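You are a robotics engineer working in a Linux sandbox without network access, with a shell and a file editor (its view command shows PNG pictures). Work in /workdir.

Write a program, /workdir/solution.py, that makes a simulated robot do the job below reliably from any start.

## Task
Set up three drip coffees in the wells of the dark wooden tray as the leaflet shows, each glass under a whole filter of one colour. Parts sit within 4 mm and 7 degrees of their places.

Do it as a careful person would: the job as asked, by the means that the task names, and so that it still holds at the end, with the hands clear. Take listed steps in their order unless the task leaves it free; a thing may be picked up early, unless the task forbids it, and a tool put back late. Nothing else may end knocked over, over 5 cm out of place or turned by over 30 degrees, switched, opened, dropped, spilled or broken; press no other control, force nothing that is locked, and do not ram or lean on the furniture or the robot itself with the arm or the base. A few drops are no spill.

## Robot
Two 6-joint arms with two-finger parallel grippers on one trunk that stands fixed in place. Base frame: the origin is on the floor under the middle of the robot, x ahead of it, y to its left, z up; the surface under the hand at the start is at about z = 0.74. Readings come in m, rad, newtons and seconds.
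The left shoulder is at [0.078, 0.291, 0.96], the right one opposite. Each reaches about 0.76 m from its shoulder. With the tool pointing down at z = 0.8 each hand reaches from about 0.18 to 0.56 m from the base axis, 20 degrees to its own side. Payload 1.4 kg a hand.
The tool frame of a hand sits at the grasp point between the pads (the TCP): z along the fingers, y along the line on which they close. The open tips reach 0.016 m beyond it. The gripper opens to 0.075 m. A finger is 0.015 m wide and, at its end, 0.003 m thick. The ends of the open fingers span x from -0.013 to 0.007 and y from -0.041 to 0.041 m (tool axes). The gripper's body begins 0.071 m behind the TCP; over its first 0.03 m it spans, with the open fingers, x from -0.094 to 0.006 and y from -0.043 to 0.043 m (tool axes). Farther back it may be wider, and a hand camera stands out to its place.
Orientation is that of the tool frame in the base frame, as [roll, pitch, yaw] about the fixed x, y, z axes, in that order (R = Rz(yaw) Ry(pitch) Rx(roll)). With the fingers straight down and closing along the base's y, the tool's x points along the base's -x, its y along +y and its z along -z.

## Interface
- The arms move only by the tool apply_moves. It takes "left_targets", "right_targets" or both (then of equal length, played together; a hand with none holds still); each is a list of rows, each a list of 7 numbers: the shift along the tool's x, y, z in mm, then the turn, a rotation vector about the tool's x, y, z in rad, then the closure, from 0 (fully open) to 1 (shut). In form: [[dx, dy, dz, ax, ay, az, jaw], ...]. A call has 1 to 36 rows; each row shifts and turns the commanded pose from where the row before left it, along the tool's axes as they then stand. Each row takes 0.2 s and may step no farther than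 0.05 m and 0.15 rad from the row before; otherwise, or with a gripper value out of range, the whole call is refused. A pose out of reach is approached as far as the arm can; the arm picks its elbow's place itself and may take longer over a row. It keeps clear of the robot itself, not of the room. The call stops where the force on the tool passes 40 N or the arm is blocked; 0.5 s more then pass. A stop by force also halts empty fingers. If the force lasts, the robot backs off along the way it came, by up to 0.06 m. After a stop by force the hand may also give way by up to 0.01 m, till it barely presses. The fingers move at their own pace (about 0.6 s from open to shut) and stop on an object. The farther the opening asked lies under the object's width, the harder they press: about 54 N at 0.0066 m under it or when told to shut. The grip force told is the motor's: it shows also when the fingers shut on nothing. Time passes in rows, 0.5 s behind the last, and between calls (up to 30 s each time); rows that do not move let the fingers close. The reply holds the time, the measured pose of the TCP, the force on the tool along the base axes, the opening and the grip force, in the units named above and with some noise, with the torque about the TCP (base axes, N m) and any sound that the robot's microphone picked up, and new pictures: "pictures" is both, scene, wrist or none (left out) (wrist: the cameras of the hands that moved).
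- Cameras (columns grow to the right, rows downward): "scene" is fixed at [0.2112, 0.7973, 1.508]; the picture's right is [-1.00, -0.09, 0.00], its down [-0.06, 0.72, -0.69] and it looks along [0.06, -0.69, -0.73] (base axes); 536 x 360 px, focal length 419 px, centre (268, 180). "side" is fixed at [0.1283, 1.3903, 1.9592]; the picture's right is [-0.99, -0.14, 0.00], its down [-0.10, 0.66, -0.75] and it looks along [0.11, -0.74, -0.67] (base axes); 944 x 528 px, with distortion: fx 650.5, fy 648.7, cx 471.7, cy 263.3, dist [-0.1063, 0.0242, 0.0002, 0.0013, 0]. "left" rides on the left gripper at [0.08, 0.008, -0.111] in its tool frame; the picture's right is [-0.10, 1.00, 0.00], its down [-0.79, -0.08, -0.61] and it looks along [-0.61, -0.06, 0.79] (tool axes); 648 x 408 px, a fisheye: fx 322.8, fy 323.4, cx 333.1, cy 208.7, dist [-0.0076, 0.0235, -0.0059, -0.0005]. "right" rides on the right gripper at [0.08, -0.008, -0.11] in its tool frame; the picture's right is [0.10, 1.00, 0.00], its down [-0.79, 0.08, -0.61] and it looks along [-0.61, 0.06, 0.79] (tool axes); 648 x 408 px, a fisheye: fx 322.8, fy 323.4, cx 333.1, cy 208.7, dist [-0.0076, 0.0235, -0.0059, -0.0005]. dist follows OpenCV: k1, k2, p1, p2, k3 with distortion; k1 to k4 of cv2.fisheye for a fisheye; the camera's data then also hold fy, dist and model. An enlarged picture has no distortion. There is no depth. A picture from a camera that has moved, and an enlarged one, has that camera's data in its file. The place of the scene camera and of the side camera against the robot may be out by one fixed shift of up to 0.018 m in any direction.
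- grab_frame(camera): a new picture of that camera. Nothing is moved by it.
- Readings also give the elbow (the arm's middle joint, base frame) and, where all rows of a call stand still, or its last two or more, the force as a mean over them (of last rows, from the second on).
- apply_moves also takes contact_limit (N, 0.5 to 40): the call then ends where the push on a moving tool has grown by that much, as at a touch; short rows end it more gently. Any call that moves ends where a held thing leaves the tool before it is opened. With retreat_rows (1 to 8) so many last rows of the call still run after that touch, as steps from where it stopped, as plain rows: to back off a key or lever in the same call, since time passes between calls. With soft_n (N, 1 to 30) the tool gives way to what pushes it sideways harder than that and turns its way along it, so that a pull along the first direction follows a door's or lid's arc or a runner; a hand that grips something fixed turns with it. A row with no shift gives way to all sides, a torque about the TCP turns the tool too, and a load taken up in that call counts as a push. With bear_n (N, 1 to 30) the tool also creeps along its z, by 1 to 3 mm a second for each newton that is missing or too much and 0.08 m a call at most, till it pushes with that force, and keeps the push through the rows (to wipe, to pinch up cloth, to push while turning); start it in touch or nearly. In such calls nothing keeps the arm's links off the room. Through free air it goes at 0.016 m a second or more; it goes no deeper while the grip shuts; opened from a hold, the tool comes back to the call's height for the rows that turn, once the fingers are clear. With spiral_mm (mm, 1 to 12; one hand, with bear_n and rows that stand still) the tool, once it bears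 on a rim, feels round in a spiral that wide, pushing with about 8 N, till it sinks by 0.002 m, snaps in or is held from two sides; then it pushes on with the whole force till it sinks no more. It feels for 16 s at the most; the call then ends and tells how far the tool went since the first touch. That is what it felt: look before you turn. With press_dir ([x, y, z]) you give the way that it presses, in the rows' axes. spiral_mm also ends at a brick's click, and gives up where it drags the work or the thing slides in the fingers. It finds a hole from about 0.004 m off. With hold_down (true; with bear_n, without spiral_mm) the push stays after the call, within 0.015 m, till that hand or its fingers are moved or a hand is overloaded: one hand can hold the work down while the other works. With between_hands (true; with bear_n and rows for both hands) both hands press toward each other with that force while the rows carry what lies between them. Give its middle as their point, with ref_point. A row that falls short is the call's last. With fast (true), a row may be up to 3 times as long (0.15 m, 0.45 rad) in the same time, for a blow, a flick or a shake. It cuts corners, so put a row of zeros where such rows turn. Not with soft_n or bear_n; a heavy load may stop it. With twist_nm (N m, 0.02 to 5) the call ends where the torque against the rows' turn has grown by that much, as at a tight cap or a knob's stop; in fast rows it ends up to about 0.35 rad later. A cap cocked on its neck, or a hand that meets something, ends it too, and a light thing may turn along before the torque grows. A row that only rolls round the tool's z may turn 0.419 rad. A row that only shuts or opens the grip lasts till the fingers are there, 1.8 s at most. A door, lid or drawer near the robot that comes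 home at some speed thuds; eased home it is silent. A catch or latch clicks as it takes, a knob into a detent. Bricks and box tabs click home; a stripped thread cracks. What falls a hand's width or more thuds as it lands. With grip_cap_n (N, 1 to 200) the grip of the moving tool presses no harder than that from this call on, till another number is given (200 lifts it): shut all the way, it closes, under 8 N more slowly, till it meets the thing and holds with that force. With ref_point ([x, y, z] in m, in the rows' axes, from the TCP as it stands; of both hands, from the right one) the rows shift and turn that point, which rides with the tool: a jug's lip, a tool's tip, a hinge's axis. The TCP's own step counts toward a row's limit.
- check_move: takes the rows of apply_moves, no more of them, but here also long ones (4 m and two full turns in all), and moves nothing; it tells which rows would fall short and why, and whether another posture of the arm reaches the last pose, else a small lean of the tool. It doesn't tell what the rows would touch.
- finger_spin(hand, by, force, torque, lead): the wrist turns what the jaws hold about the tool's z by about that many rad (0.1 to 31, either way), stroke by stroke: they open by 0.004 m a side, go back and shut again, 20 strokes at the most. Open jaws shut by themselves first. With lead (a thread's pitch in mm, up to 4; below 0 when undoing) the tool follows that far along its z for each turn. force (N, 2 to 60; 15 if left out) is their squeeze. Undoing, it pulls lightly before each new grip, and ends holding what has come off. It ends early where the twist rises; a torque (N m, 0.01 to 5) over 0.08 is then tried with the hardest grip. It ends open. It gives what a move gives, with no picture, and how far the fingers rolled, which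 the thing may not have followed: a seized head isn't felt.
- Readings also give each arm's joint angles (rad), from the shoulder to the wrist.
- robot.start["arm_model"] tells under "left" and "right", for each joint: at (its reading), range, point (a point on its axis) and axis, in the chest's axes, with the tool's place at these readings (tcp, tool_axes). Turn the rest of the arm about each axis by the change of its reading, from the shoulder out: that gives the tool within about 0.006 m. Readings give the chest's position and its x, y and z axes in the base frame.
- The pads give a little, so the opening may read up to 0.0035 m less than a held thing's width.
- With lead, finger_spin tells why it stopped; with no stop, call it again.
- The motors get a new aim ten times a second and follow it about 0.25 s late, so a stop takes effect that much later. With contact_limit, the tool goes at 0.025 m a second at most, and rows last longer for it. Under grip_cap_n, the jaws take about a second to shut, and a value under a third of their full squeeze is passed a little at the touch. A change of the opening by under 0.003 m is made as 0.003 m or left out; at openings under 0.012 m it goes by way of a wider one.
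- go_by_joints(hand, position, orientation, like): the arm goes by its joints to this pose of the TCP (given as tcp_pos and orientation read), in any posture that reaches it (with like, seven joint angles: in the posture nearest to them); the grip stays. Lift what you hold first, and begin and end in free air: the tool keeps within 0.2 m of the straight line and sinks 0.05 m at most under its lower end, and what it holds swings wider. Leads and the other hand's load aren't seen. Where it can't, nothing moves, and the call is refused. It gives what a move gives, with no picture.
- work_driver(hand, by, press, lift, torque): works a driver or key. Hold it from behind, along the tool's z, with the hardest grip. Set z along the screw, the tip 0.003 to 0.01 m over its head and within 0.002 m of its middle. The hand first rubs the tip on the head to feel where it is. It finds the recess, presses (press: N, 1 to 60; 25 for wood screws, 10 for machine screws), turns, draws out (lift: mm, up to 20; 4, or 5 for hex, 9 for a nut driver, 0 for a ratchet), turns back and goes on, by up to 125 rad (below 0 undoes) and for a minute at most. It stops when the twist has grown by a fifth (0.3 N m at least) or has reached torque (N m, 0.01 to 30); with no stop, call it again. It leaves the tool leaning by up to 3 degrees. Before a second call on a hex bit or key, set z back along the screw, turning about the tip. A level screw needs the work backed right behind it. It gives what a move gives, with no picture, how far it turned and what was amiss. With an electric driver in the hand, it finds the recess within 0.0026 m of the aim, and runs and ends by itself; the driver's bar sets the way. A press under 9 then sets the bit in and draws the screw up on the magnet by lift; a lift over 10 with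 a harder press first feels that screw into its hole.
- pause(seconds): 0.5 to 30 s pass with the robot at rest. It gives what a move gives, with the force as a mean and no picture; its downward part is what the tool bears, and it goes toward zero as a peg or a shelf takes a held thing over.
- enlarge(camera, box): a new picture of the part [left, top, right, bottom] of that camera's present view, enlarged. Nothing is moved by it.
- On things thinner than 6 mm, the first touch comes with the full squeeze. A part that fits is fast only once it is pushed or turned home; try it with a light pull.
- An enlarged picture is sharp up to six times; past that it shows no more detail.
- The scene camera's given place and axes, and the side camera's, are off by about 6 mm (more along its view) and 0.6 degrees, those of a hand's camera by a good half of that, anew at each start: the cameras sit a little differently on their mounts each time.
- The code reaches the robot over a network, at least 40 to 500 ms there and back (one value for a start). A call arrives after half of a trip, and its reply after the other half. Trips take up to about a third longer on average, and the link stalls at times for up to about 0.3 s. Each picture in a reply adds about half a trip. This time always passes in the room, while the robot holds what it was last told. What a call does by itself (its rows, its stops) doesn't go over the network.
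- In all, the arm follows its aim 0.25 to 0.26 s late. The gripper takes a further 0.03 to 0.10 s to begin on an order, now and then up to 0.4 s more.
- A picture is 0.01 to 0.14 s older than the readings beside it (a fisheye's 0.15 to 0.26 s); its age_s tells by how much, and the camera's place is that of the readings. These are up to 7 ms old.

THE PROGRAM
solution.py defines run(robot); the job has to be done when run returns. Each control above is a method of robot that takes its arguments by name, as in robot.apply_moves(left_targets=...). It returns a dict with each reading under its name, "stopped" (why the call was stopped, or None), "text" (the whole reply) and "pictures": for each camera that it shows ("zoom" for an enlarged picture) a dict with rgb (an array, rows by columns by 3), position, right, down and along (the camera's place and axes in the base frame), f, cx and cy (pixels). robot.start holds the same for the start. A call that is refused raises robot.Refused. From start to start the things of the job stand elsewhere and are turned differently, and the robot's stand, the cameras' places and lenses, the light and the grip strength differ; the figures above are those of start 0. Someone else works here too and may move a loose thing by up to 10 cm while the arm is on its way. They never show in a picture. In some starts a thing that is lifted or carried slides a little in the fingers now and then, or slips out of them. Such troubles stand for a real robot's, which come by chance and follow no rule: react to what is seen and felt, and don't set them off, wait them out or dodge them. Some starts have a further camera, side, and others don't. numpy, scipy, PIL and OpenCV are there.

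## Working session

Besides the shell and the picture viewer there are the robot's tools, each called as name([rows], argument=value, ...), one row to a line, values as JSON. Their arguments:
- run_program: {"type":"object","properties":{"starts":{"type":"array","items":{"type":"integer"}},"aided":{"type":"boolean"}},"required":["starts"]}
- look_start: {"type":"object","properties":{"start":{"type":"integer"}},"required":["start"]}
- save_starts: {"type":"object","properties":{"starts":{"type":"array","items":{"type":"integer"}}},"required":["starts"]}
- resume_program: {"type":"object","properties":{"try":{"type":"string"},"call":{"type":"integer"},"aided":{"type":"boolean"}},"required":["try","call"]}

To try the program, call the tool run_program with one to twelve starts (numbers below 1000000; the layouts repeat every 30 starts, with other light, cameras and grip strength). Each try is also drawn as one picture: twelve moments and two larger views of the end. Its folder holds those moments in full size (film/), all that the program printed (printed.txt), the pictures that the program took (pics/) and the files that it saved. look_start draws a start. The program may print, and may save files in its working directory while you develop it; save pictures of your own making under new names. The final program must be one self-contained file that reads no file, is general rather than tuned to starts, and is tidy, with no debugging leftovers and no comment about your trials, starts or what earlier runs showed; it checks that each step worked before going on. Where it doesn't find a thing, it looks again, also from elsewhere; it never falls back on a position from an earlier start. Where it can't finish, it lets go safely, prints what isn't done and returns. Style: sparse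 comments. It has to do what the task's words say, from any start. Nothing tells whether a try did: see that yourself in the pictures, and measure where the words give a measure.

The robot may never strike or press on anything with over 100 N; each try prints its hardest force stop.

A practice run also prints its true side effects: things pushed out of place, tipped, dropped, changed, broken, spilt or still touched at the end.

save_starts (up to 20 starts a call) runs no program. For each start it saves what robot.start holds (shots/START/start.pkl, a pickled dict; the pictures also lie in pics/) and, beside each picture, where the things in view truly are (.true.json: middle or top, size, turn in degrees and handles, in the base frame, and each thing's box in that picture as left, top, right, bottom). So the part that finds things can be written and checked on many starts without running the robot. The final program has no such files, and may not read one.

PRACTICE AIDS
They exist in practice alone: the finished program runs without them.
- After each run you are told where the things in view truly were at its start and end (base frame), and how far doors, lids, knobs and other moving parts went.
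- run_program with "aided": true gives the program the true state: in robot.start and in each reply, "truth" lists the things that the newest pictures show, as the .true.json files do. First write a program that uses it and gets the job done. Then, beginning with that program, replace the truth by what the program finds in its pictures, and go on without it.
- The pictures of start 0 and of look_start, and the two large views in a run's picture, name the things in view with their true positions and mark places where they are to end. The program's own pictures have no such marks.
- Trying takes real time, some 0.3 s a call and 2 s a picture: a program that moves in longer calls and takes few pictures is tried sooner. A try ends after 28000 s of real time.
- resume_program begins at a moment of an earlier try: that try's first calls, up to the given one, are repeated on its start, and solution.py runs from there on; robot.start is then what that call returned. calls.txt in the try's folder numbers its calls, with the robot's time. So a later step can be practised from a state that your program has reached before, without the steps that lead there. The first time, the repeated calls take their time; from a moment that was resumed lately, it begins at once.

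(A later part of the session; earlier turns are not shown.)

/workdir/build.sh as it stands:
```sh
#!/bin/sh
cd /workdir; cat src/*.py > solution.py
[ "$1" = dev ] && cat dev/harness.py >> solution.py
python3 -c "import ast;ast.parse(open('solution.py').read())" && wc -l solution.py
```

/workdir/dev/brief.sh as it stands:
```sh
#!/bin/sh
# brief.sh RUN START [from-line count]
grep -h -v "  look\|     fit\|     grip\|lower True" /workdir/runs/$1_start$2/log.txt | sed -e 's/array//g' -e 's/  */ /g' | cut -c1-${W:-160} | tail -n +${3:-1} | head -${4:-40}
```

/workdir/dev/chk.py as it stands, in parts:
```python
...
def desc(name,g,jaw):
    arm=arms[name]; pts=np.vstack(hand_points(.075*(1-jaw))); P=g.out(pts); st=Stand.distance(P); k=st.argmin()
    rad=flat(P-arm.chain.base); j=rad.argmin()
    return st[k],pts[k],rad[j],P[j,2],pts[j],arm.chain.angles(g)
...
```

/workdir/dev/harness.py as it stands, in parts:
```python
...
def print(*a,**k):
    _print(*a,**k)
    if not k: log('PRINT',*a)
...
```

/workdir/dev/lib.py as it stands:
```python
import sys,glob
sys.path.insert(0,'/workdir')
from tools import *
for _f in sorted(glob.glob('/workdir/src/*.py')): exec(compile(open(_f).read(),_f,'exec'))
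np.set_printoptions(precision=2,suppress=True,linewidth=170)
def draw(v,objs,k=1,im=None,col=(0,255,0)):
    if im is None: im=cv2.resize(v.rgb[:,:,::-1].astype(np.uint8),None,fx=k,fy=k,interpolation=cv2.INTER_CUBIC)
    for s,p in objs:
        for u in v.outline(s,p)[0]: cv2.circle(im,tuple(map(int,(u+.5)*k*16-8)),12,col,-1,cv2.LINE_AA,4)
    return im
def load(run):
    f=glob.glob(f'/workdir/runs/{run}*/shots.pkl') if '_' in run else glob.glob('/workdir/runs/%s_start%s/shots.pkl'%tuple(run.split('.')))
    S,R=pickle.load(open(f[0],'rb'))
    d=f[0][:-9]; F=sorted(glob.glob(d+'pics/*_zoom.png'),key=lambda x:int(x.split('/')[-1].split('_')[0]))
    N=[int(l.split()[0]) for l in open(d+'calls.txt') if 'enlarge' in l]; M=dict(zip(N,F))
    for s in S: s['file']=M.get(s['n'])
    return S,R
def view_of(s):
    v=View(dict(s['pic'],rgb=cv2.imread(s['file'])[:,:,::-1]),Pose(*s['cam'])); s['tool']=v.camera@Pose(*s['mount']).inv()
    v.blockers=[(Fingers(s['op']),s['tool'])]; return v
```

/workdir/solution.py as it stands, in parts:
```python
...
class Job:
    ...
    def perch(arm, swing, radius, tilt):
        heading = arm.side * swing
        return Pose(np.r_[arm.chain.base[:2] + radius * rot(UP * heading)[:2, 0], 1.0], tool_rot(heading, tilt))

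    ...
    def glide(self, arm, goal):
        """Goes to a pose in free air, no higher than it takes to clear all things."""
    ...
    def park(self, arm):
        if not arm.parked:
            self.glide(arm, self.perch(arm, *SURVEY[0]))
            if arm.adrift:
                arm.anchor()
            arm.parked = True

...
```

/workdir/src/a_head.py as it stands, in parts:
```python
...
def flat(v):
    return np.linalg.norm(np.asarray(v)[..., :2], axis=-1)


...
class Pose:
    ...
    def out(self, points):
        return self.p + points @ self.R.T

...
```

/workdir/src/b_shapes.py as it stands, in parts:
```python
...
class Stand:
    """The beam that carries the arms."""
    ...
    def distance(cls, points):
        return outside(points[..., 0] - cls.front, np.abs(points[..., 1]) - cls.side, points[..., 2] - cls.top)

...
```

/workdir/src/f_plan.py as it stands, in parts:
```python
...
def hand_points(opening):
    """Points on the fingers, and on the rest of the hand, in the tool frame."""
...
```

```bash
cd /workdir && cat dev/chk.py dev/x_check.py; python3 dev/chk.py | head -80; cat dev/t_plan.py
```

```text
from lib import *
import re
from collections import Counter
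class Rob: pass
r=Rob(); r.start=start(0); b=Belief(); arms={n:Arm(r,n,b) for n in('left','right')}
O=pickle.load(open('runs/022_start103/check.pkl','rb')); C=Counter(); Bd=[]; Free=[]
for name,path,jaw,text in O:
    m=re.search(r'\(row (\d+): (.*?); short by ([\d.]+) m and ([\d.]+)',text)
    if not m: C['free']+=1; Free.append((name,Pose(*path[-1]),jaw)); continue
    row=int(m[1]); C[m[2],row>10]+=1
    if row>11 and 'body' in m[2]:
        a,g=Pose(*path[row-1]),Pose(*path[row]); Bd.append((name,Pose(g.p+unit(a.p-g.p)*float(m[3]),g.R),jaw,float(m[3])))
def desc(name,g,jaw):
    arm=arms[name]; pts=np.vstack(hand_points(.075*(1-jaw))); P=g.out(pts); st=Stand.distance(P); k=st.argmin()
    rad=flat(P-arm.chain.base); j=rad.argmin()
    return st[k],pts[k],rad[j],P[j,2],pts[j],arm.chain.angles(g)
if __name__=='__main__':
    print(C); np.set_printoptions(precision=0)
    D=[desc(*x[:3]) for x in Bd]; F=[desc(*x) for x in Free]
    st=np.array([d[0] for d in D])*1e3; rad=np.array([d[2] for d in D])*1e3
    print('boundary: stand gap hist',np.histogram(st,np.arange(-30,100,5))[0]); print('free     stand gap hist',np.histogram([d[0]*1e3 for d in F],np.arange(-30,100,5))[0])
    print('short',np.histogram([x[3]*1e3 for x in Bd],np.arange(0,22,2))[0])
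    from collections import defaultdict
    G=defaultdict(list)
    for d in D:
        if d[2]>.11: G[tuple((d[1]*1e3*[1,0,1]).round())].append(d[0]*1e3)
    for k,v in sorted(G.items()): print(np.array(k),len(v),np.percentile(v,[0,25,50,75,100]))
    for d in sorted(D,key=lambda d:d[3])[::3]:
        if d[0]>.03: print('%.0f rad %.0f z %.0f'%(d[0]*1e3,d[2]*1e3,d[3]*1e3),d[4]*1e3,np.degrees(d[5]))

import pickle,re
def rows_to(a,b,jaw):
    shift,turn=(b-a).reshape(2,3)@a.R
    return [*map(float,np.r_[shift/MM,turn]),jaw]
def run(robot):
    J=Job(robot); L,R=J.arms; rng=np.random.default_rng(0); out=[]
    for a in J.arms: J.park(a)
    while len(out)<1300:
        arm=J.arms[rng.integers(2)]; p=np.array([rng.uniform(.17,.3),arm.side*rng.uniform(-.25,.55),rng.uniform(.76,1.0)]); turn=rng.uniform(-2,2)*rng.choice([.5,1]); tilt=rng.uniform(-.3,1)
        g=Pose(p,tool_rot(arm.chain.swing(p)+turn,tilt)); out_=rot(UP*arm.chain.swing(p))[:,0]
        d=unit([UP,out_,np.array([1,0,0]),UP+out_][rng.integers(4)])
        line_=[Pose(p+d*h,g.R) for h in np.linspace(.14,0,15)]
        Q=[arm.chain.solve(q.p,q.R) for q in line_]
        if any((q<arm.chain.low+.03).any() or (q>arm.chain.high-.03).any() or s<.005 for q,s in Q): continue
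        pts=np.vstack(hand_points(.075)); posts=np.array([[*arm.chain.base[:2],.055,1.2]])
        if clearance(g.out(pts)[None],posts)[0]>.05 and rng.random()<.9 or clearance(line_[0].out(pts)[None],posts)[0]<.03: continue
        q0=arm.chain.angles(arm.aim); pre=[arm.chain.pose(q0+(Q[0][0]-q0)*k/10) for k in range(10)]
        path=[arm.aim]+[q.raised(.05*np.sin(k/10*np.pi)) for k,q in enumerate(pre)][1:]+line_; jaw=float(rng.choice([0,.5]))
        try: rep=robot.check_move(**{arm.name+'_targets':[rows_to(a,b,jaw) for a,b in zip(path,path[1:])]})
        except robot.Refused as e: continue
        out.append((arm.name,[(q.p,q.R) for q in path],jaw,rep['text']))
    pickle.dump(out,open('check.pkl','wb'))
Counter({'free': 815, ("the arm would meet the robot's body", True): 330, ('joint 4 at its end (1 is at the shoulder)', False): 155})
boundary: stand gap hist [  0   2   5   8  21 119  53  27  27  17   3   3   5   3   3   0   2   2   2   5   3   1   1   5   1]
free     stand gap hist [ 0  0  3  7 13 23 28 45 45 44 59 65 58 58 59 64 31 27 22 17 17 16  7 15 12]
short [ 0  1 90 56 75 84 24  0  0  0]
[ -94.   -0. -101.] 1 [17. 17. 17. 17. 17.]
[-94.  -0. -71.] 3 [ 9. 11. 14. 15. 16.]
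[-94.   0. -52.] 15 [-5. -3.  1.  9. 16.]
[-60.  -0. -52.] 4 [ 1.  2.  9. 17. 20.]
[-46.   0. -30.] 4 [-3. -0.  1.  3.  7.]
[-30.  -0. -12.] 3 [-1.  0.  1.  2.  3.]
[-25.  -0. -52.] 3 [-2. -2. -1. -1.  0.]
[-20.   0. -30.] 1 [1. 1. 1. 1. 1.]
[-17.  -0.   2.] 3 [-1. -1. -1.  5. 10.]
[-5.  0. 16.] 3 [-4. -3. -2. -1. -0.]
[ 1. -0. 16.] 1 [-3. -3. -3. -3. -3.]
[   7.    0. -101.] 1 [15. 15. 15. 15. 15.]
[  7.  -0. -71.] 5 [ 6. 16. 17. 17. 18.]
[  7.  -0. -52.] 28 [-3. -0.  3. 12. 19.]
[  7.  -0. -30.] 13 [-3.  2.  9. 11. 16.]
[  7.  -0. -12.] 5 [-2. -2.  2.  3. 16.]
[ 7. -0.  2.] 4 [-1.  1.  5. 11. 16.]
[ 7.  0. 16.] 13 [-6. -4. -3.  7.  8.]
[  72.   -0. -125.] 2 [1. 2. 4. 6. 8.]
[  86.    0. -142.] 7 [-15. -11.  -7.  -6.  -3.]
[  89.   -0. -111.] 27 [-15.  -2.  -1.  -0.   4.]
[ 102.   -0. -129.] 52 [-24.  -6.  -4.  -2.   6.]
34 rad 45 z 909 [ 102.   20. -129.] [ -6. -27. 145.  35.   8. -15.]
43 rad 32 z 914 [ 102.  -20. -129.] [ 31. -49. 148.  46. -16.  22.]
62 rad 62 z 932 [ 102.    0. -129.] [ -7. -41. 142.  37.  -1.   1.]
52 rad 64 z 961 [ 102.  -20. -129.] [  4. -27. 135.  53. -10.  28.]
87 rad 65 z 964 [ 102.   20. -129.] [-28. -39. 134.  54.  19. -30.]
60 rad 63 z 966 [ 102.  -20. -129.] [-11. -15. 130.  52.  -2.   7.]
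98 rad 64 z 968 [ 102.  -20. -129.] [  1. -40. 133.  46.  -8.   9.]
37 rad 63 z 974 [  86.  -20. -142.] [  5. -33. 138.  57. -13.  33.]
40 rad 59 z 980 [ 102.  -20. -129.] [-40. -26. 129.  54.  -2.   5.]
81 rad 62 z 981 [ 102.   20. -129.] [ -1. -18. 128.  56.   1.  -4.]
44 rad 55 z 1005 [ 102.   20. -129.] [  3. -10. 125.  66.   0.  -7.]
71 rad 44 z 1008 [ 102.   20. -129.] [-18. -28. 125.  64.   2.  -7.]
109 rad 33 z 1012 [ 102.   20. -129.] [ 26. -46. 125.  62.   4.  -5.]
57 rad 35 z 1076 [  -9.   32. -240.] [-16. -53. 145.  36.  22. -16.]
55 rad 35 z 1097 [  -9.  -32. -240.] [-24. -52. 141.  47. -22.  22.]
90 rad 49 z 1112 [  -9.    0. -240.] [ -1. -50. 138.  41.   4.  -3.]
98 rad 49 z 1120 [  -9.  -32. -240.] [ -3. -49. 136.  42.  -7.   6.]
107 rad 44 z 1128 [  -9.    0. -240.] [ -4. -51. 134.  44.   0.  -0.]
134 rad 21 z 1155 [  -9.  -32. -240.] [ 24. -55. 128.  55. -11.   9.]
from lib import *
import time
class Rob: pass
def sim(st,verbose=False):
    r=Rob(); r.start=start(st); b=Belief(); arms=[Arm(r,n,b) for n in('left','right')]; W=World(b)
    for t in truth(st):
        k=t['name'].split(); p=[p for p in W.unsure() if not p.standing and p.kind==k[-1] and (k[0]=='coffee' or p.colour==k[0])][0]
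        p.put([*t['centre'][:2],t['foot_top_z'][0]],.001,np.radians(t['yaw'])%np.pi)
    P=Planner(W,arms); out=[]; t=time.time()
    for kind in KINDS:
        for it in range(9):
            tasks=[(p,s) for p in W.parts if p.kind==kind and p.slot is None and p.standing for s in P.slots_for(p)]
            if not tasks: break
            m=P.choose(tasks)
            if m.part is None:
                out.append('FAIL('+','.join(str(p) for p,_ in tasks)+')')
                for p,s in tasks:
                    if p.slot is None and len(P.stacks[s])==KINDS.index(kind): p.put(P.seat(s,kind),.001); p.slot=s; P.stacks[s].append(p)
                break
            tag='%s%s:%s%.1f/%.1f'%(m.part.colour[0],m.part.kind[:2],m.arm.name[0].upper(),m.tilt,m.cost)
            if m.slot is None: m.part.put(m.spot,.001); out.append('['+tag+']')
            else:
                m.part.put(P.seat(m.slot,kind),.001); m.part.slot=m.slot; P.stacks[m.slot].append(m.part)
                if verbose or m.cost>2.5: out.append(tag)
    print(st,'%.0fs'%(time.time()-t),*out,flush=True); return arms
for st in (map(int,sys.argv[1:]) if len(sys.argv)>1 else range(30)): arms=sim(st,len(sys.argv)==2)
```

```bash
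cd /workdir && ./build.sh dev && (nohup python3 dev/t_survey.py > dev/t_survey.out 2>&1 &) ; cat dev/t_survey.py; W=170 dev/brief.sh 020 106 1 110
```

```text
1624 solution.py
from lib import *
import time, multiprocessing as mp
cv2.setNumThreads(1)
class Rob: pass
def setup(run):
    S,_=load(run); r=Rob(); r.start=start(0)
    b=Belief(); arms={n:Arm(r,n,b) for n in('left','right')}; W=World(b); shots=[]; T=[]
    for s in S[:14]:
        a=arms[s['hand']]; a.mount=Pose(*s['mount'])
        shots.append(Shot(a,dict(s['pic'],rgb=cv2.imread(s['file'])[:,:,::-1]),s['angles'],s['op']))
        for t in s['truth']:
            if t['name'].split()[-1] in KINDS+('tray',) and not any(u['name']==t['name'] and np.allclose(u['centre'],t['centre'],atol=.02) for u in T): T.append(t)
    return W,list(arms.values()),shots,T
def report(W,T):
    E=[]; bad=[]
    for t in T:
        k=t['name'].split(); c=[p for p in W.standing() if p.kind==k[-1] and (k[0]=='coffee' or k[-1]=='tray' or p.colour==k[0])]
        e=min([p.pose.p[:2]-t['centre'][:2] for p in c],key=np.linalg.norm) if c else np.array([np.nan]*2)
        if not np.linalg.norm(e)<.03: bad.append(t['name']+(' WRONG' if c and k[0]!='coffee' else ''))
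        else: E.append(e*1e3)
    E=np.array(E+[[np.nan]*2]); return 'n%d mean %s sd %s bad %s unsure %s'%(len(T),np.nanmean(E,0).round(1),np.nanstd(E,0).round(1),bad,[str(p) for p in W.unsure()])
def one(run):
    W,arms,shots,T=setup(run); t=time.process_time()
    W.take_stock(shots)
    return '%s %.0fs %s'%(run,time.process_time()-t,report(W,T))
if __name__=='__main__':
    runs=sys.argv[1:] or [f.split('/')[-2].replace('_start','.') for f in sorted(glob.glob('/workdir/runs/*/shots.pkl')) if f.split('/')[-2]>'012']
    with mp.Pool(2) as P:
        for r in P.imap(one,runs): print(r,flush=True)
 7 14 calibrate left True [ 84.2 8.2 -112.8]
 31 53 calibrate right True [ 83.4 -11.0 -114.9]
 51 84 left dq [-0.6 -0.2 -0.2 0.1 0.7 1.8] tool [-1.3 0.1 -3.3] [-0.1 0.0 0.4] base [-2.4 3.1 -5.6]
 51 84 right dq [-0.4 0.3 -0.5 4.1 0.3 -2.5] tool [ 0.2 0.5 -3.5] [ 0.0 0.8 -0.6] base [ 9.9 5.1 -5.7]
 51 84 unsure
 51 84 PICK clear glass left tilt 0.3 cost 0.0 slot 0 spot None
 72 149 picked True open 59.8
 107 193 placed clear glass truth (([403.0, 156.0, 751.0]), 0) 
 107 193 PICK clear glass left tilt 0.4 cost 0.2 slot 1 spot None
 137 232 picked True open 60.1
 162 264 lower False 19 off [ 2.4 -3.8 14.7] turn [-0.4 -0.6 -0.2] spare 156 F [ 5.4 -3.4 -2.4]
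 199 308 placed clear glass truth (([395.0, 41.0, 751.0]), 0) 
 199 308 PICK clear glass left tilt 0.3 cost 0.4 slot 2 spot None
 219 336 picked True open 61.2
 259 388 lower False 34 off [ 0.1 -0.8 14.2] turn [-0.3 -0.3 -0.0] spare 59 F [-2.4 3.5 7.7]
 281 413 lower False 20 off [ 1.5 -1.7 14.4] turn [-0.7 -0.7 0.0] spare 60 F [-0.2 0.6 13.0]
 284 418 KEPT HOLD
 327 469 lower False 27 off [ 1.2 -1.5 5.9] turn [-0.6 -0.2 -0.1] spare 54 F [-3.8 5.1 3.0]
 330 473 KEPT HOLD
 376 529 placed clear glass truth (([391.0, -74.0, 751.0]), 0) 
 376 529 PICK red plate left tilt 0.3 cost 0.0 slot 0 spot None
 398 561 picked True open 64.4
 428 600 placed red plate truth (([402.0, 156.0, 823.0]), 0) true rel [-1.0 0.0 72.0] est rel [-0.8 0.2 72.1]
 428 600 PICK gold plate left tilt 0.3 cost 0.0 slot 1 spot None
 447 626 picked True open 64.1
 471 659 placed gold plate truth (([396.0, 40.0, 823.0]), 0) true rel [ 1.0 -1.0 72.0] est rel [ 1.1 -1.2 72.2]
 471 659 PICK blue plate left tilt 0.3 cost 0.3 slot 2 spot None
 490 688 picked True open 64.4
 515 724 placed blue plate truth (([390.0, -74.0, 823.0]), 0) true rel [-1.0 0.0 72.0] est rel [-0.3 -1.1 72.3]
 515 724 PICK blue chamber right tilt 0.2 cost 0.2 slot 2 spot None
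 536 760 picked True open 57.2
 560 794 placed blue chamber truth (([390.0, -74.0, 831.0]), 0) true rel [0.0 0.0 8.0] est rel [-0.7 0.2 7.7]
 560 794 PICK gold chamber right tilt 0.2 cost 0.8 slot 1 spot None
 568 808 picked False open 74.9
 568 808 HUNT gold chamber
 583 834 hunted 15 ('gold chamber', True, ([ 210.3, -215.3, 740.0]))
 583 834 PICK gold chamber right tilt 0.2 cost 0.8 slot 1 spot None
 591 849 picked False open 74.9
 591 849 HUNT gold chamber
 606 875 hunted 15 ('gold chamber', True, ([ 210.3, -215.3, 740.0]))
 606 875 PICK gold chamber right tilt 0.2 cost 0.8 slot 1 spot None
 614 890 picked False open 74.9
 614 890 HUNT gold chamber
 629 916 hunted 15 ('gold chamber', True, ([ 210.4, -215.2, 740.0]))
 629 916 PICK gold chamber right tilt 0.2 cost 0.8 slot 1 spot None
 637 930 picked False open 74.9
 637 930 HUNT gold chamber
 652 957 hunted 15 ('gold chamber', True, ([ 210.5, -215.2, 740.0]))
 652 957 PICK gold chamber right tilt 0.2 cost 0.8 slot 1 spot None
 660 971 picked False open 74.9
 660 971 HUNT gold chamber
 675 998 hunted 15 ('gold chamber', True, ([ 210.5, -215.3, 740.0]))
 675 998 PICK gold chamber right tilt 0.2 cost 0.8 slot 1 spot None
 683 1012 picked False open 74.9
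 683 1012 HUNT gold chamber
 698 1038 hunted 15 ('gold chamber', True, ([ 210.5, -215.3, 740.0]))
 698 1038 PICK gold chamber right tilt 0.2 cost 0.8 slot 1 spot None
 706 1053 picked False open 74.9
 706 1053 HUNT gold chamber
 721 1080 hunted 15 ('gold chamber', True, ([ 210.4, -215.3, 740.0]))
 721 1080 PICK gold chamber right tilt 0.2 cost 0.8 slot 1 spot None
 729 1094 picked False open 74.9
 729 1094 HUNT gold chamber
 744 1121 hunted 15 ('gold chamber', True, ([ 210.5, -215.3, 740.0]))
 744 1121 PICK gold chamber right tilt 0.2 cost 0.8 slot 1 spot None
 752 1136 picked False open 74.9
 752 1136 HUNT gold chamber
 767 1162 hunted 15 ('gold chamber', True, ([ 210.5, -215.3, 740.0]))
 767 1162 PICK gold chamber right tilt 0.2 cost 0.8 slot 1 spot None
 775 1177 picked False open 74.9
 775 1177 PICK red chamber right tilt 0.6 cost 1.3 slot 0 spot None
 795 1203 picked True open 58.0
 828 1249 lower False 22 off [-0.7 1.3 8.0] turn [ 0.5 -0.2 -0.0] spare 48 F [ 0.3 -0.7 2.6]
 831 1253 KEPT HOLD
 870 1301 placed red chamber truth (([404.0, 158.0, 831.0]), 0) true rel [0.0 2.0 8.0] est rel [-0.0 -0.1 7.6]
 870 1301 PICK red press left tilt 0.3 cost 0.1 slot 0 spot None
 891 1344 picked True open 10.8
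 930 1394 placed red press truth (([405.0, 158.0, 853.0]), 0) true rel [ 1.0 0.0 22.0] est rel [-0.1 -0.5 22.0]
 930 1394 PICK blue press left tilt 0.4 cost 0.3 slot 2 spot None
 949 1421 picked True open 10.8
 985 1469 placed blue press truth (([389.0, -74.0, 853.0]), 0) true rel [ 0.0 0.0 22.0] est rel [ 0.2 -0.3 22.0]
 985 1469 PICK blue lid right tilt 0.4 cost 0.1 slot 2 spot None
1006 1509 picked True open 13.7
1034 1546 placed blue lid truth (([389.0, -75.0, 881.0]), 0) true rel [ 0.0 -1.0 50.0] est rel [ 0.5 -0.1 49.8]
1034 1546 PICK red lid right tilt 0.1 cost 2.0 slot None spot [ 0.3 -0.0 0.7]
1042 1567 picked False open 37.8
1042 1567 HUNT red lid
1048 1578 hunted 6 ('red lid', True, ([ 221.0, -315.5, 740.0]))
1048 1578 PICK red lid right tilt 0.1 cost 2.0 slot None spot [ 0.3 -0.0 0.7]
1056 1596 picked False open 37.8
1056 1596 HUNT red lid
1062 1608 hunted 6 ('red lid', True, ([ 221.0, -315.5, 740.0]))
1062 1608 PICK red lid right tilt 0.1 cost 2.0 slot None spot [ 0.3 -0.0 0.7]
1070 1627 picked False open 37.8
1070 1627 HUNT red lid
1076 1639 hunted 6 ('red lid', True, ([ 221.1, -315.4, 740.0]))
1076 1639 PICK red lid right tilt 0.1 cost 2.0 slot None spot [ 0.3 -0.0 0.7]
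1084 1657 picked False open 37.8
1084 1657 HUNT red lid
1090 1668 hunted 6 ('red lid', True, ([ 221.1, -315.5, 740.0]))
1090 1668 PICK red lid right tilt 0.1 cost 2.0 slot None spot [ 0.3 -0.0 0.7]
1098 1687 picked False open 37.8
1098 1687 HUNT red lid
1104 1699 hunted 6 ('red lid', True, ([ 221.0, -315.4, 740.0]))
1104 1699 PICK red lid right tilt 0.1 cost 2.0 slot None spot [ 0.3 -0.0 0.7]
1115 1720 picked False open 37.8
1115 1720 HUNT red lid
1121 1732 hunted 6 ('red lid', True, ([ 221.0, -315.5, 740.0]))
1121 1732 PICK red lid right tilt 0.1 cost 2.0 slot None spot [ 0.3 -0.0 0.7]
1129 1750 picked False open 37.8
```

```bash
cd /workdir && awk '$1>=137 && $1<=376' runs/020_start106/log.txt | sed -e 's/array//g' -e 's/  */ /g' | cut -c1-150 | head -120; sed -n 140,165p runs/020_start106/calls.txt | cut -c1-200
```

```text
 137 232 grip q0.62 [25.6 -0.3 69.7] lean 1.8 axis [-22.5 0.1]
 137 232 picked True open 60.1
 140 237 grip q0.68 [25.6 -0.3 69.5] lean 1.5 axis [-22.5 0.2]
 140 237 fit wtr q0.73 s0.30 d[-0.5 -2.2 0.7] lean0.5
 140 237 look 39 l f750 wtr
 143 241 grip q0.69 [25.6 -0.3 69.5] lean 0.6 axis [-22.5 0.1]
 143 241 fit wtr q0.77 s0.30 d[-0.7 0.6 -0.8] lean0.2
 143 241 look 40 l f744 wtr
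 162 264 lower False 19 off [ 2.4 -3.8 14.7] turn [-0.4 -0.6 -0.2] spare 156 F [ 5.4 -3.4 -2.4]
 164 265 grip q0.69 [25.6 -0.3 69.5] lean 0.7 axis [-22.4 0.1]
 164 265 fit wtr q0.77 s0.27 d[ 0.5 -0.2 0.3] lean0.3
 164 265 look 41 l f739 wtr
 193 300 lower True 29 off [-1.0 0.7 -0.1] turn [0.2 0.2 0.1] spare 156 F [-3.3 2.8 -0.4]
 195 301 grip q0.66 [25.6 -0.3 69.5] lean 0.2 axis [-22.5 0.2]
 195 301 fit wtr q0.78 s0.24 d[ 0.7 1.2 -0.3] lean0.1
 195 301 look 42 l f731 wtr
 199 308 fit wtr q0.75 s0.21 d[0.5 0.4 0.2] lean0.3
 199 308 look 43 l f929 wtr
 199 308 fit cgl q0.65 s0.93 d[-1.9 -0.2 0.6] lean0.3
 199 308 fit cgl q0.65 s0.93 d[-1.9 -0.2 0.6] lean0.3
 199 308 placed clear glass truth (([395.0, 41.0, 751.0]), 0) 
 199 308 PICK clear glass left tilt 0.3 cost 0.4 slot 2 spot None
 203 315 fit bpl q0.97 s0.32 d[-0.2 -0.2 -3.0] lean0.4
 203 315 fit cgl q0.81 s1.00 d[-0.7 0.6 -0.0] lean0.4
 203 315 fit gpr q0.77 s1.00 d[ 0.4 -1.6 -2.3] lean1.4
 203 315 fit rpl q0.90 s0.73 d[ 0.2 0.4 -0.6] lean0.2
 203 315 fit bpr q0.92 s0.89 d[ 0.3 -0.1 -0.5] lean0.6
 203 315 fit gpl q0.71 s1.00 d[ 3.0 0.7 -1.6] lean1.4
 203 315 fit cgl q0.62 s0.90 d[-0.1 0.3 0.4] lean0.8
 203 315 fit rpr q0.81 s1.00 d[ 0.5 -1.3 -0.8] lean1.2
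 203 315 fit wtr q0.87 s0.34 d[-0.8 1.0 0.4] lean0.1
 203 315 look 44 l f359 bpl cgl gpr rpl bpr gpl cgl rpr wtr
 206 320 fit cgl q0.65 s1.00 d[-0.2 -0.9 0.1] lean0.1
 206 320 fit gpr q0.66 s0.59 d[-0.5 -0.5 -0.5] lean1.3
 206 320 fit bpr q0.88 s0.56 d[-0.7 -0.4 1.3] lean0.2
 206 320 look 45 l f871 cgl gpr bpr
 209 323 fit cgl q0.68 s0.90 d[-0.2 0.2 -0.2] lean0.1
 209 323 fit gpr q0.71 s0.61 d[-0.3 0.6 -0.0] lean1.2
 209 323 fit bpr q0.89 s0.50 d[-0.9 0.1 0.9] lean0.3
 209 323 look 46 l f788 cgl gpr bpr
 215 331 lower True 6 off [0.0 0.3 0.7] turn [-0.0 -0.1 -0.0] spare 352 F [ 0.2 -0.3 1.0]
 219 336 grip q0.24 [16.9 0.2 71.8] lean 0.8 axis [-16.8 -0.2]
 219 336 picked True open 61.2
 222 346 grip q0.31 [16.9 0.2 71.8] lean 1.8 axis [-16.8 -0.2]
 222 346 fit wtr q0.79 s0.20 d[-0.7 -0.7 3.2] lean0.8
 222 346 fit bli None
 222 346 look 47 l f752 wtr
 225 349 grip q0.31 [16.9 0.2 71.8] lean 0.9 axis [-16.8 -0.2]
 225 349 fit wtr q0.84 s0.20 d[-0.2 -0.2 -0.6] lean0.7
 225 349 look 48 l f749 wtr
 259 388 lower False 34 off [ 0.1 -0.8 14.2] turn [-0.3 -0.3 -0.0] spare 59 F [-2.4 3.5 7.7]
 261 390 grip q0.32 [16.9 0.2 71.8] lean 0.4 axis [-16.8 -0.2]
 261 390 fit wtr q0.88 s0.21 d[-0.7 -0.3 -2.1] lean0.3
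 261 390 look 49 l f734 wtr
 281 413 lower False 20 off [ 1.5 -1.7 14.4] turn [-0.7 -0.7 0.0] spare 60 F [-0.2 0.6 13.0]
 283 415 grip q0.40 [16.9 0.2 71.8] lean 1.0 axis [-16.8 -0.2]
 283 415 fit wtr q0.88 s0.21 d[ 0.0 -0.7 -1.5] lean0.3
 283 415 fit bli q0.80 s0.27 d[-2.7 -0.4 -1.6] lean2.5
 283 415 look 50 l f726 wtr bli
 284 418 KEPT HOLD
 287 421 grip q0.60 [18.9 0.1 87.2] lean 0.3 axis [-15.8 -0.1]
 287 421 fit wtr q0.77 s0.20 d[ 0.4 -1.0 1.2] lean0.4
 287 421 fit rch q0.95 s0.30 d[ 0.2 -0.0 2.1] lean0.6
 287 421 fit bli q0.83 s0.37 d[ 0.3 -0.3 -0.0] lean2.3
 287 421 look 51 l f733 wtr rch bli
 290 424 grip q0.66 [20.0 -0.3 86.7] lean 1.3 axis [-16.3 0.2]
 290 424 fit wtr q0.78 s0.18 d[0.1 0.3 0.5] lean0.1
 290 424 look 52 l f820 wtr
 298 434 lower True 8 off [-1.1 0.4 12.0] turn [0.2 0.1 0.0] spare 54 F [ 7.7 -8.8 -1.0]
 300 436 grip q0.69 [20.0 -0.3 86.6] lean 0.3 axis [-16.3 0.2]
 300 436 fit wtr q0.83 s0.19 d[-0.0 -0.6 0.9] lean0.3
 300 436 look 53 l f797 wtr
 327 469 lower False 27 off [ 1.2 -1.5 5.9] turn [-0.6 -0.2 -0.1] spare 54 F [-3.8 5.1 3.0]
 329 470 grip q0.67 [16.1 -0.7 87.6] lean 3.5 axis [-13.5 0.5]
 329 470 fit wtr q0.84 s0.20 d[ 0.5 1.3 -0.6] lean0.2
 329 470 look 54 l f791 wtr
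 330 473 KEPT HOLD
 333 476 grip q0.64 [15.7 -0.4 88.1] lean 0.3 axis [-13.4 0.3]
 333 476 fit wtr q0.78 s0.21 d[-0.1 -0.1 0.7] lean0.2
 333 476 fit rch q0.94 s0.22 d[0.5 1.2 1.3] lean0.2
 333 476 look 55 l f785 wtr rch
 336 480 grip q0.64 [15.7 -0.4 88.1] lean 0.9 axis [-13.4 0.3]
 336 480 fit wtr q0.79 s0.18 d[0.0 0.1 0.2] lean0.3
 336 480 look 56 l f830 wtr
 348 495 lower True 12 off [-0.6 0.7 13.2] turn [0.2 0.2 0.1] spare 41 F [-0.6 2.1 -3.5]
 350 496 grip q0.66 [16.5 -0.7 87.6] lean 0.6 axis [-13.8 0.5]
 350 496 fit wtr q0.81 s0.19 d[ 0.3 -0.3 0.7] lean0.3
 350 496 look 57 l f822 wtr
 370 521 lower True 20 off [-0.2 -0.9 0.6] turn [ 0.1 0.0 -0.3] spare 42 F [-1.3 1.6 -1.0]
 372 522 grip q0.67 [16.2 -0.8 87.6] lean 0.2 axis [-13.5 0.6]
 372 522 fit wtr q0.85 s0.19 d[-0.9 -1.0 -0.1] lean0.2
 372 522 look 58 l f800 wtr
 376 529 fit wtr q0.89 s0.18 d[-0.1 0.4 0.2] lean0.3
 376 529 look 59 l f960 wtr
 376 529 fit cgl q0.73 s1.00 d[ 1.0 -0.4 0.9] lean0.3
 376 529 fit cgl q0.74 s1.00 d[ 1.0 -0.4 0.9] lean0.3
 376 529 placed clear glass truth (([391.0, -74.0, 751.0]), 0) 
 376 529 PICK red plate left tilt 0.3 cost 0.0 slot 0 spot None
140 237.7 s enlarge
141 239.4 s apply_moves
142 240.8 s pause
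143 241.1 s enlarge
144 242.6 s apply_moves
145 243.7 s apply_moves
146 244.8 s apply_moves
147 245.9 s apply_moves
148 247.0 s apply_moves
149 248.2 s apply_moves
150 249.7 s apply_moves
151 250.9 s apply_moves
152 252.0 s apply_moves
153 253.3 s apply_moves
154 254.5 s apply_moves
155 255.6 s apply_moves
156 256.8 s apply_moves
157 258.0 s apply_moves
158 259.1 s apply_moves
159 260.1 s apply_moves
160 261.3 s apply_moves
161 262.4 s apply_moves
162 263.7 s apply_moves
163 265.1 s pause
164 265.5 s enlarge
165 267.2 s apply_moves
```

```bash
cd /workdir && cat > dev/chk2.py <<'EOF'
from chk import *
np.set_printoptions(precision=0)
def gd(name,g,jaw,mb=.017,mf=.003,r=.066,top=1.0,rw=.05):
    arm=arms[name]; pts=np.vstack(hand_points(.075*(1-jaw))); P=g.out(pts)
    body=(pts[:,2]<-.05)&(pts[:,0]<.01)
    return min((Stand.distance(P)-np.where(body,mb,mf)).min(),(flat(P-arm.chain.base)-np.interp(P[:,2],[.98,1.02],[r,rw])).min())
b=np.array([gd(*x[:3]) for x in Bd])*1e3; f=np.array([gd(*x) for x in Free])*1e3
print(np.arange(-40,40,5)); print(np.histogram(b,np.arange(-40,41,5))[0],(b>40).sum()); print(np.histogram(f,np.arange(-40,41,5))[0],(f<-40).sum())
for x,v in zip(Bd,b):
    if v>3: d=desc(*x[:3]); print('%.0f'%v,'st %.0f'%(d[0]*1e3),d[1]*1e3,'rad %.0f z %.0f'%(d[2]*1e3,d[3]*1e3),d[4]*1e3,np.degrees(d[5]),x[1].p*1e3)
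EOF
cd dev && sed -i "s#'runs/022#'/workdir/runs/022#" chk.py && python3 chk2.py; cat t_survey.out
```

```text
[-40 -35 -30 -25 -20 -15 -10  -5   0   5  10  15  20  25  30  35]
[  2   2   5  17  42  31  97 103  17   5   6   1   1   0   0   0] 0
[ 0  1  3  4 19 23 38 44 62 66 59 61 82 73 71 60] 1
4 st 33 [  7. -22.  16.] rad 56 z 1016 [ 102.  -20. -129.] [-15. -11. 123.  69.   0.   3.] [ 211. -338.  886.]
13 st 16 [  7. -27. -12.] rad 112 z 991 [ 102.  -20. -129.] [-42.  -3. 125.  62.   3.  37.] [ 208. -384.  853.]
13 st 16 [  7. -24.   2.] rad 170 z 938 [ 102.  -20. -129.] [-57.  -1. 119.  39. -15.  31.] [205.  36. 872.]
4 st 7 [ 7. 22. 16.] rad 264 z 996 [ 102.  -20. -129.] [68. 31. 75. 70. -1. 18.] [192.  52. 876.]
3 st 9 [  7. -35. -30.] rad 69 z 914 [  89.  -20. -111.] [-11. -31. 144.  49. -14.  38.] [209. 257. 846.]
4 st 7 [  7. -22.  16.] rad 238 z 956 [ -94.  -45. -101.] [ 49.   9. 109.  61.  12.  98.] [195. -26. 876.]
15 st 30 [ 102.  -20. -129.] rad 70 z 1030 [  -9.   32. -205.] [-50. -48. 146.  55.  51. -57.] [235. 254. 907.]
13 st 16 [ 7. 24.  2.] rad 96 z 980 [  86.   20. -142.] [ 31. -22. 134.  57.  10. -42.] [206. 390. 866.]
6 st 9 [  7. -24.   2.] rad 259 z 1048 [  -9.   32. -240.] [-74.  13. 111.  10.  10.  -9.] [ 196. -106.  875.]
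7 st 10 [-17.  24.   2.] rad 258 z 1001 [ 102.   20. -129.] [ 70.  24.  87.  69.  -1. -44.] [204.  -5. 869.]
4 st 9 [  7.  35. -30.] rad 192 z 918 [ 102.  -20. -129.] [ 64.  11. 112.  32.  -3.   7.] [213.   2. 842.]
3 st 6 [  7. -24.   2.] rad 98 z 912 [ 102.   20. -129.] [-65. -23. 139.  25.   9. -11.] [186.  73. 877.]
11 st 14 [  7.  35. -30.] rad 112 z 971 [ 102.   20. -129.] [ 42.  -3. 127.  56.   0. -36.] [ 212. -196.  843.]
13 st 16 [  7. -35. -30.] rad 144 z 1049 [  -9.  -32. -240.] [-40. -13. 135.  33. -32.  49.] [207.  95. 859.]
23 st 30 [  7. -22.  16.] rad 88 z 1020 [ -44.  -45. -101.] [-15. -32. 128.  83. -12.  87.] [188. 272. 912.]
5 st 8 [  7. -27. -12.] rad 78 z 951 [   7.  -45. -101.] [ 25. -34. 141.  63. -23.  66.] [197. 333. 863.]
5 st 8 [ 7. 22. 16.] rad 214 z 940 [  7.  45. -71.] [-46.   7. 112.  64.  -7. -73.] [191.  77. 868.]
12 st 15 [-30.  27. -12.] rad 107 z 938 [  7.  45. -71.] [ 37. -10. 130.  68. -10. -51.] [204. 329. 867.]
10 st 13 [ 7. 24.  2.] rad 90 z 986 [ 102.   20. -129.] [ 34. -20. 130.  62.   6. -38.] [201. 381. 874.]
6 st 9 [  7. -35. -30.] rad 136 z 907 [  7. -45. -71.] [ 33. -12. 134.  57. -13.  84.] [ 210. -199.  839.]
012.8 74s n16 mean [0.9 2.2] sd [4.8 1.4] bad [] unsure []
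013.31 69s n16 mean [-0.  -2.2] sd [1.7 0.8] bad [] unsure []
```

```bash
cd /workdir && cat > dev/x_short.py <<'EOF'

def run(robot):
    J=Job(robot); L,R=J.arms
    J.park(R); a=R
    def show(tag,rep): print(tag,np.round(rep['right_tcp_pos'],3),rep['stopped'],'|',rep['text'].split('\n')[0][:200])
    J.glide(a,J.perch(a,0.0,0.3,0.0))
    show('start',robot.pause(seconds=.5))
    rep=robot.apply_moves(right_targets=[[20,0,0,0,0,0,0]]*11); show('in',rep); print(rep['text'])
    show('out',robot.apply_moves(right_targets=[[-20,0,0,0,0,0,0]]*11))
    show('far',robot.apply_moves(right_targets=[[-20,0,0,0,0,0,0]]*20))
    show('back',robot.apply_moves(right_targets=[[20,0,0,0,0,0,0]]*20))
EOF
cat src/*.py dev/x_short.py > solution.py; cat dev/t_survey.out
```

```text
012.8 74s n16 mean [0.9 2.2] sd [4.8 1.4] bad [] unsure []
013.31 69s n16 mean [-0.  -2.2] sd [1.7 0.8] bad [] unsure []
```

run_program(starts=[103], aided=true)

```text
start 103: the program ran to its end; ended at 24 s after 8 calls; force stops 0; side effects: none; picture: runs/023_start103/film.png
truly, at the start (base frame, m): coffee tray middle [0.382, -0.02, 0.749], turned -88.0 degrees; coffee glass middle [0.238, 0.315, 0.779], turned 70.0 degrees; red filter plate middle [0.475, 0.398, 0.772], turned -92.0 degrees; red filter chamber middle [0.506, -0.123, 0.768], turned 0.0 degrees; red filter press middle [0.261, 0.048, 0.756], turned -102.0 degrees; red filter lid middle [0.28, -0.472, 0.754], turned -162.0 degrees; coffee glass middle [0.253, 0.171, 0.779], turned -99.0 degrees; gold filter plate middle [0.595, 0.395, 0.772], turned -92.0 degrees; gold filter chamber middle [0.206, -0.261, 0.768], turned 160.0 degrees; gold filter press middle [0.458, -0.28, 0.756], turned 94.0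 degrees; gold filter lid middle [0.434, -0.361, 0.754], turned 88.0 degrees; coffee glass middle [0.503, 0.189, 0.779], turned -94.0 degrees; blue filter plate middle [0.356, 0.402, 0.772], turned -92.0 degrees; blue filter chamber middle [0.303, -0.308, 0.768], turned 23.0 degrees; blue filter press middle [0.498, 0.038, 0.756], turned 38.0 degrees; blue filter lid middle [0.554, -0.376, 0.754], turned -92.0 degrees
truly, at the end (base frame, m): coffee tray middle [0.382, -0.02, 0.749], turned -88.0 degrees; coffee glass middle [0.238, 0.315, 0.779], turned 70.0 degrees; red filter plate middle [0.475, 0.398, 0.772], turned -92.0 degrees; red filter chamber middle [0.506, -0.123, 0.768], turned 0.0 degrees; red filter press middle [0.261, 0.048, 0.756], turned -102.0 degrees; red filter lid middle [0.28, -0.472, 0.754], turned -162.0 degrees; coffee glass middle [0.253, 0.171, 0.779], turned -99.0 degrees; gold filter plate middle [0.595, 0.395, 0.772], turned -92.0 degrees; gold filter chamber middle [0.206, -0.261, 0.768], turned 160.0 degrees; gold filter press middle [0.458, -0.28, 0.756], turned 94.0 degrees; gold filter lid middle [0.434, -0.361, 0.754], turned 88.0 degrees; coffee glass middle [0.503, 0.189, 0.779], turned -94.0 degrees; blue filter plate middle [0.356, 0.402, 0.772], turned -92.0 degrees; blue filter chamber middle [0.303, -0.308, 0.768], turned 23.0 degrees; blue filter press middle [0.498, 0.038, 0.756], turned 38.0 degrees; blue filter lid middle [0.554, -0.376, 0.754], turned -92.0 degrees
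start [ 0.361 -0.301  1.   ] None | time_s: 11.2
in [ 0.153 -0.299  0.998] None | time_s: 14.4
time_s: 14.4
left_tcp_pos: [0.3103, 0.112, 0.959]
left_orientation: [3.139, -0.019, 3.138]
left_wrist_force: [-0.2, -0.1, 0.2]
left_moment: [0.0, 0.03, -0.02]
left_opening: 0.0751
left_gripper_force: 0.0
left_joint angles: [0.564, 0.312, 0.0, 1.55, 1.297, 1.562, 0.56]
left_elbow: [0.145, 0.2462, 1.2111]
right_tcp_pos: [0.153, -0.2992, 0.9985]
right_orientation: [3.14, 0.012, 3.133]
right_wrist_force: [2.0, 1.0, 1.3]
right_moment: [0.03, -0.05, -0.06]
right_opening: 0.0751
right_gripper_force: 0.0
right_joint angles: [0.0, -0.527, 0.0, 2.133, 1.524, 1.569, 0.009]
right_elbow: [-0.0531, -0.3, 1.1881]
right hand out of reach, approached as far as the arm can: row 11 (row 11: joint 4 at its end (1 is at the shoulder); short by 0.01 m and 0.0 rad)
right joints allow a turn about the tool's z of: [0.349, -0.349]
chest position: [0.0, -0.0002, 0.96]
chest axes: [[1.0, 0.0, 0.0], [0.0, 1.0, 0.0], [0.0, 0.0, 1.0]]
out [ 0.369 -0.301  0.999] None | time_s: 17.6
far [ 0.423 -0.302  0.999] None | time_s: 19.3
back [ 0.146 -0.3    0.995] None | time_s: 23.4
```

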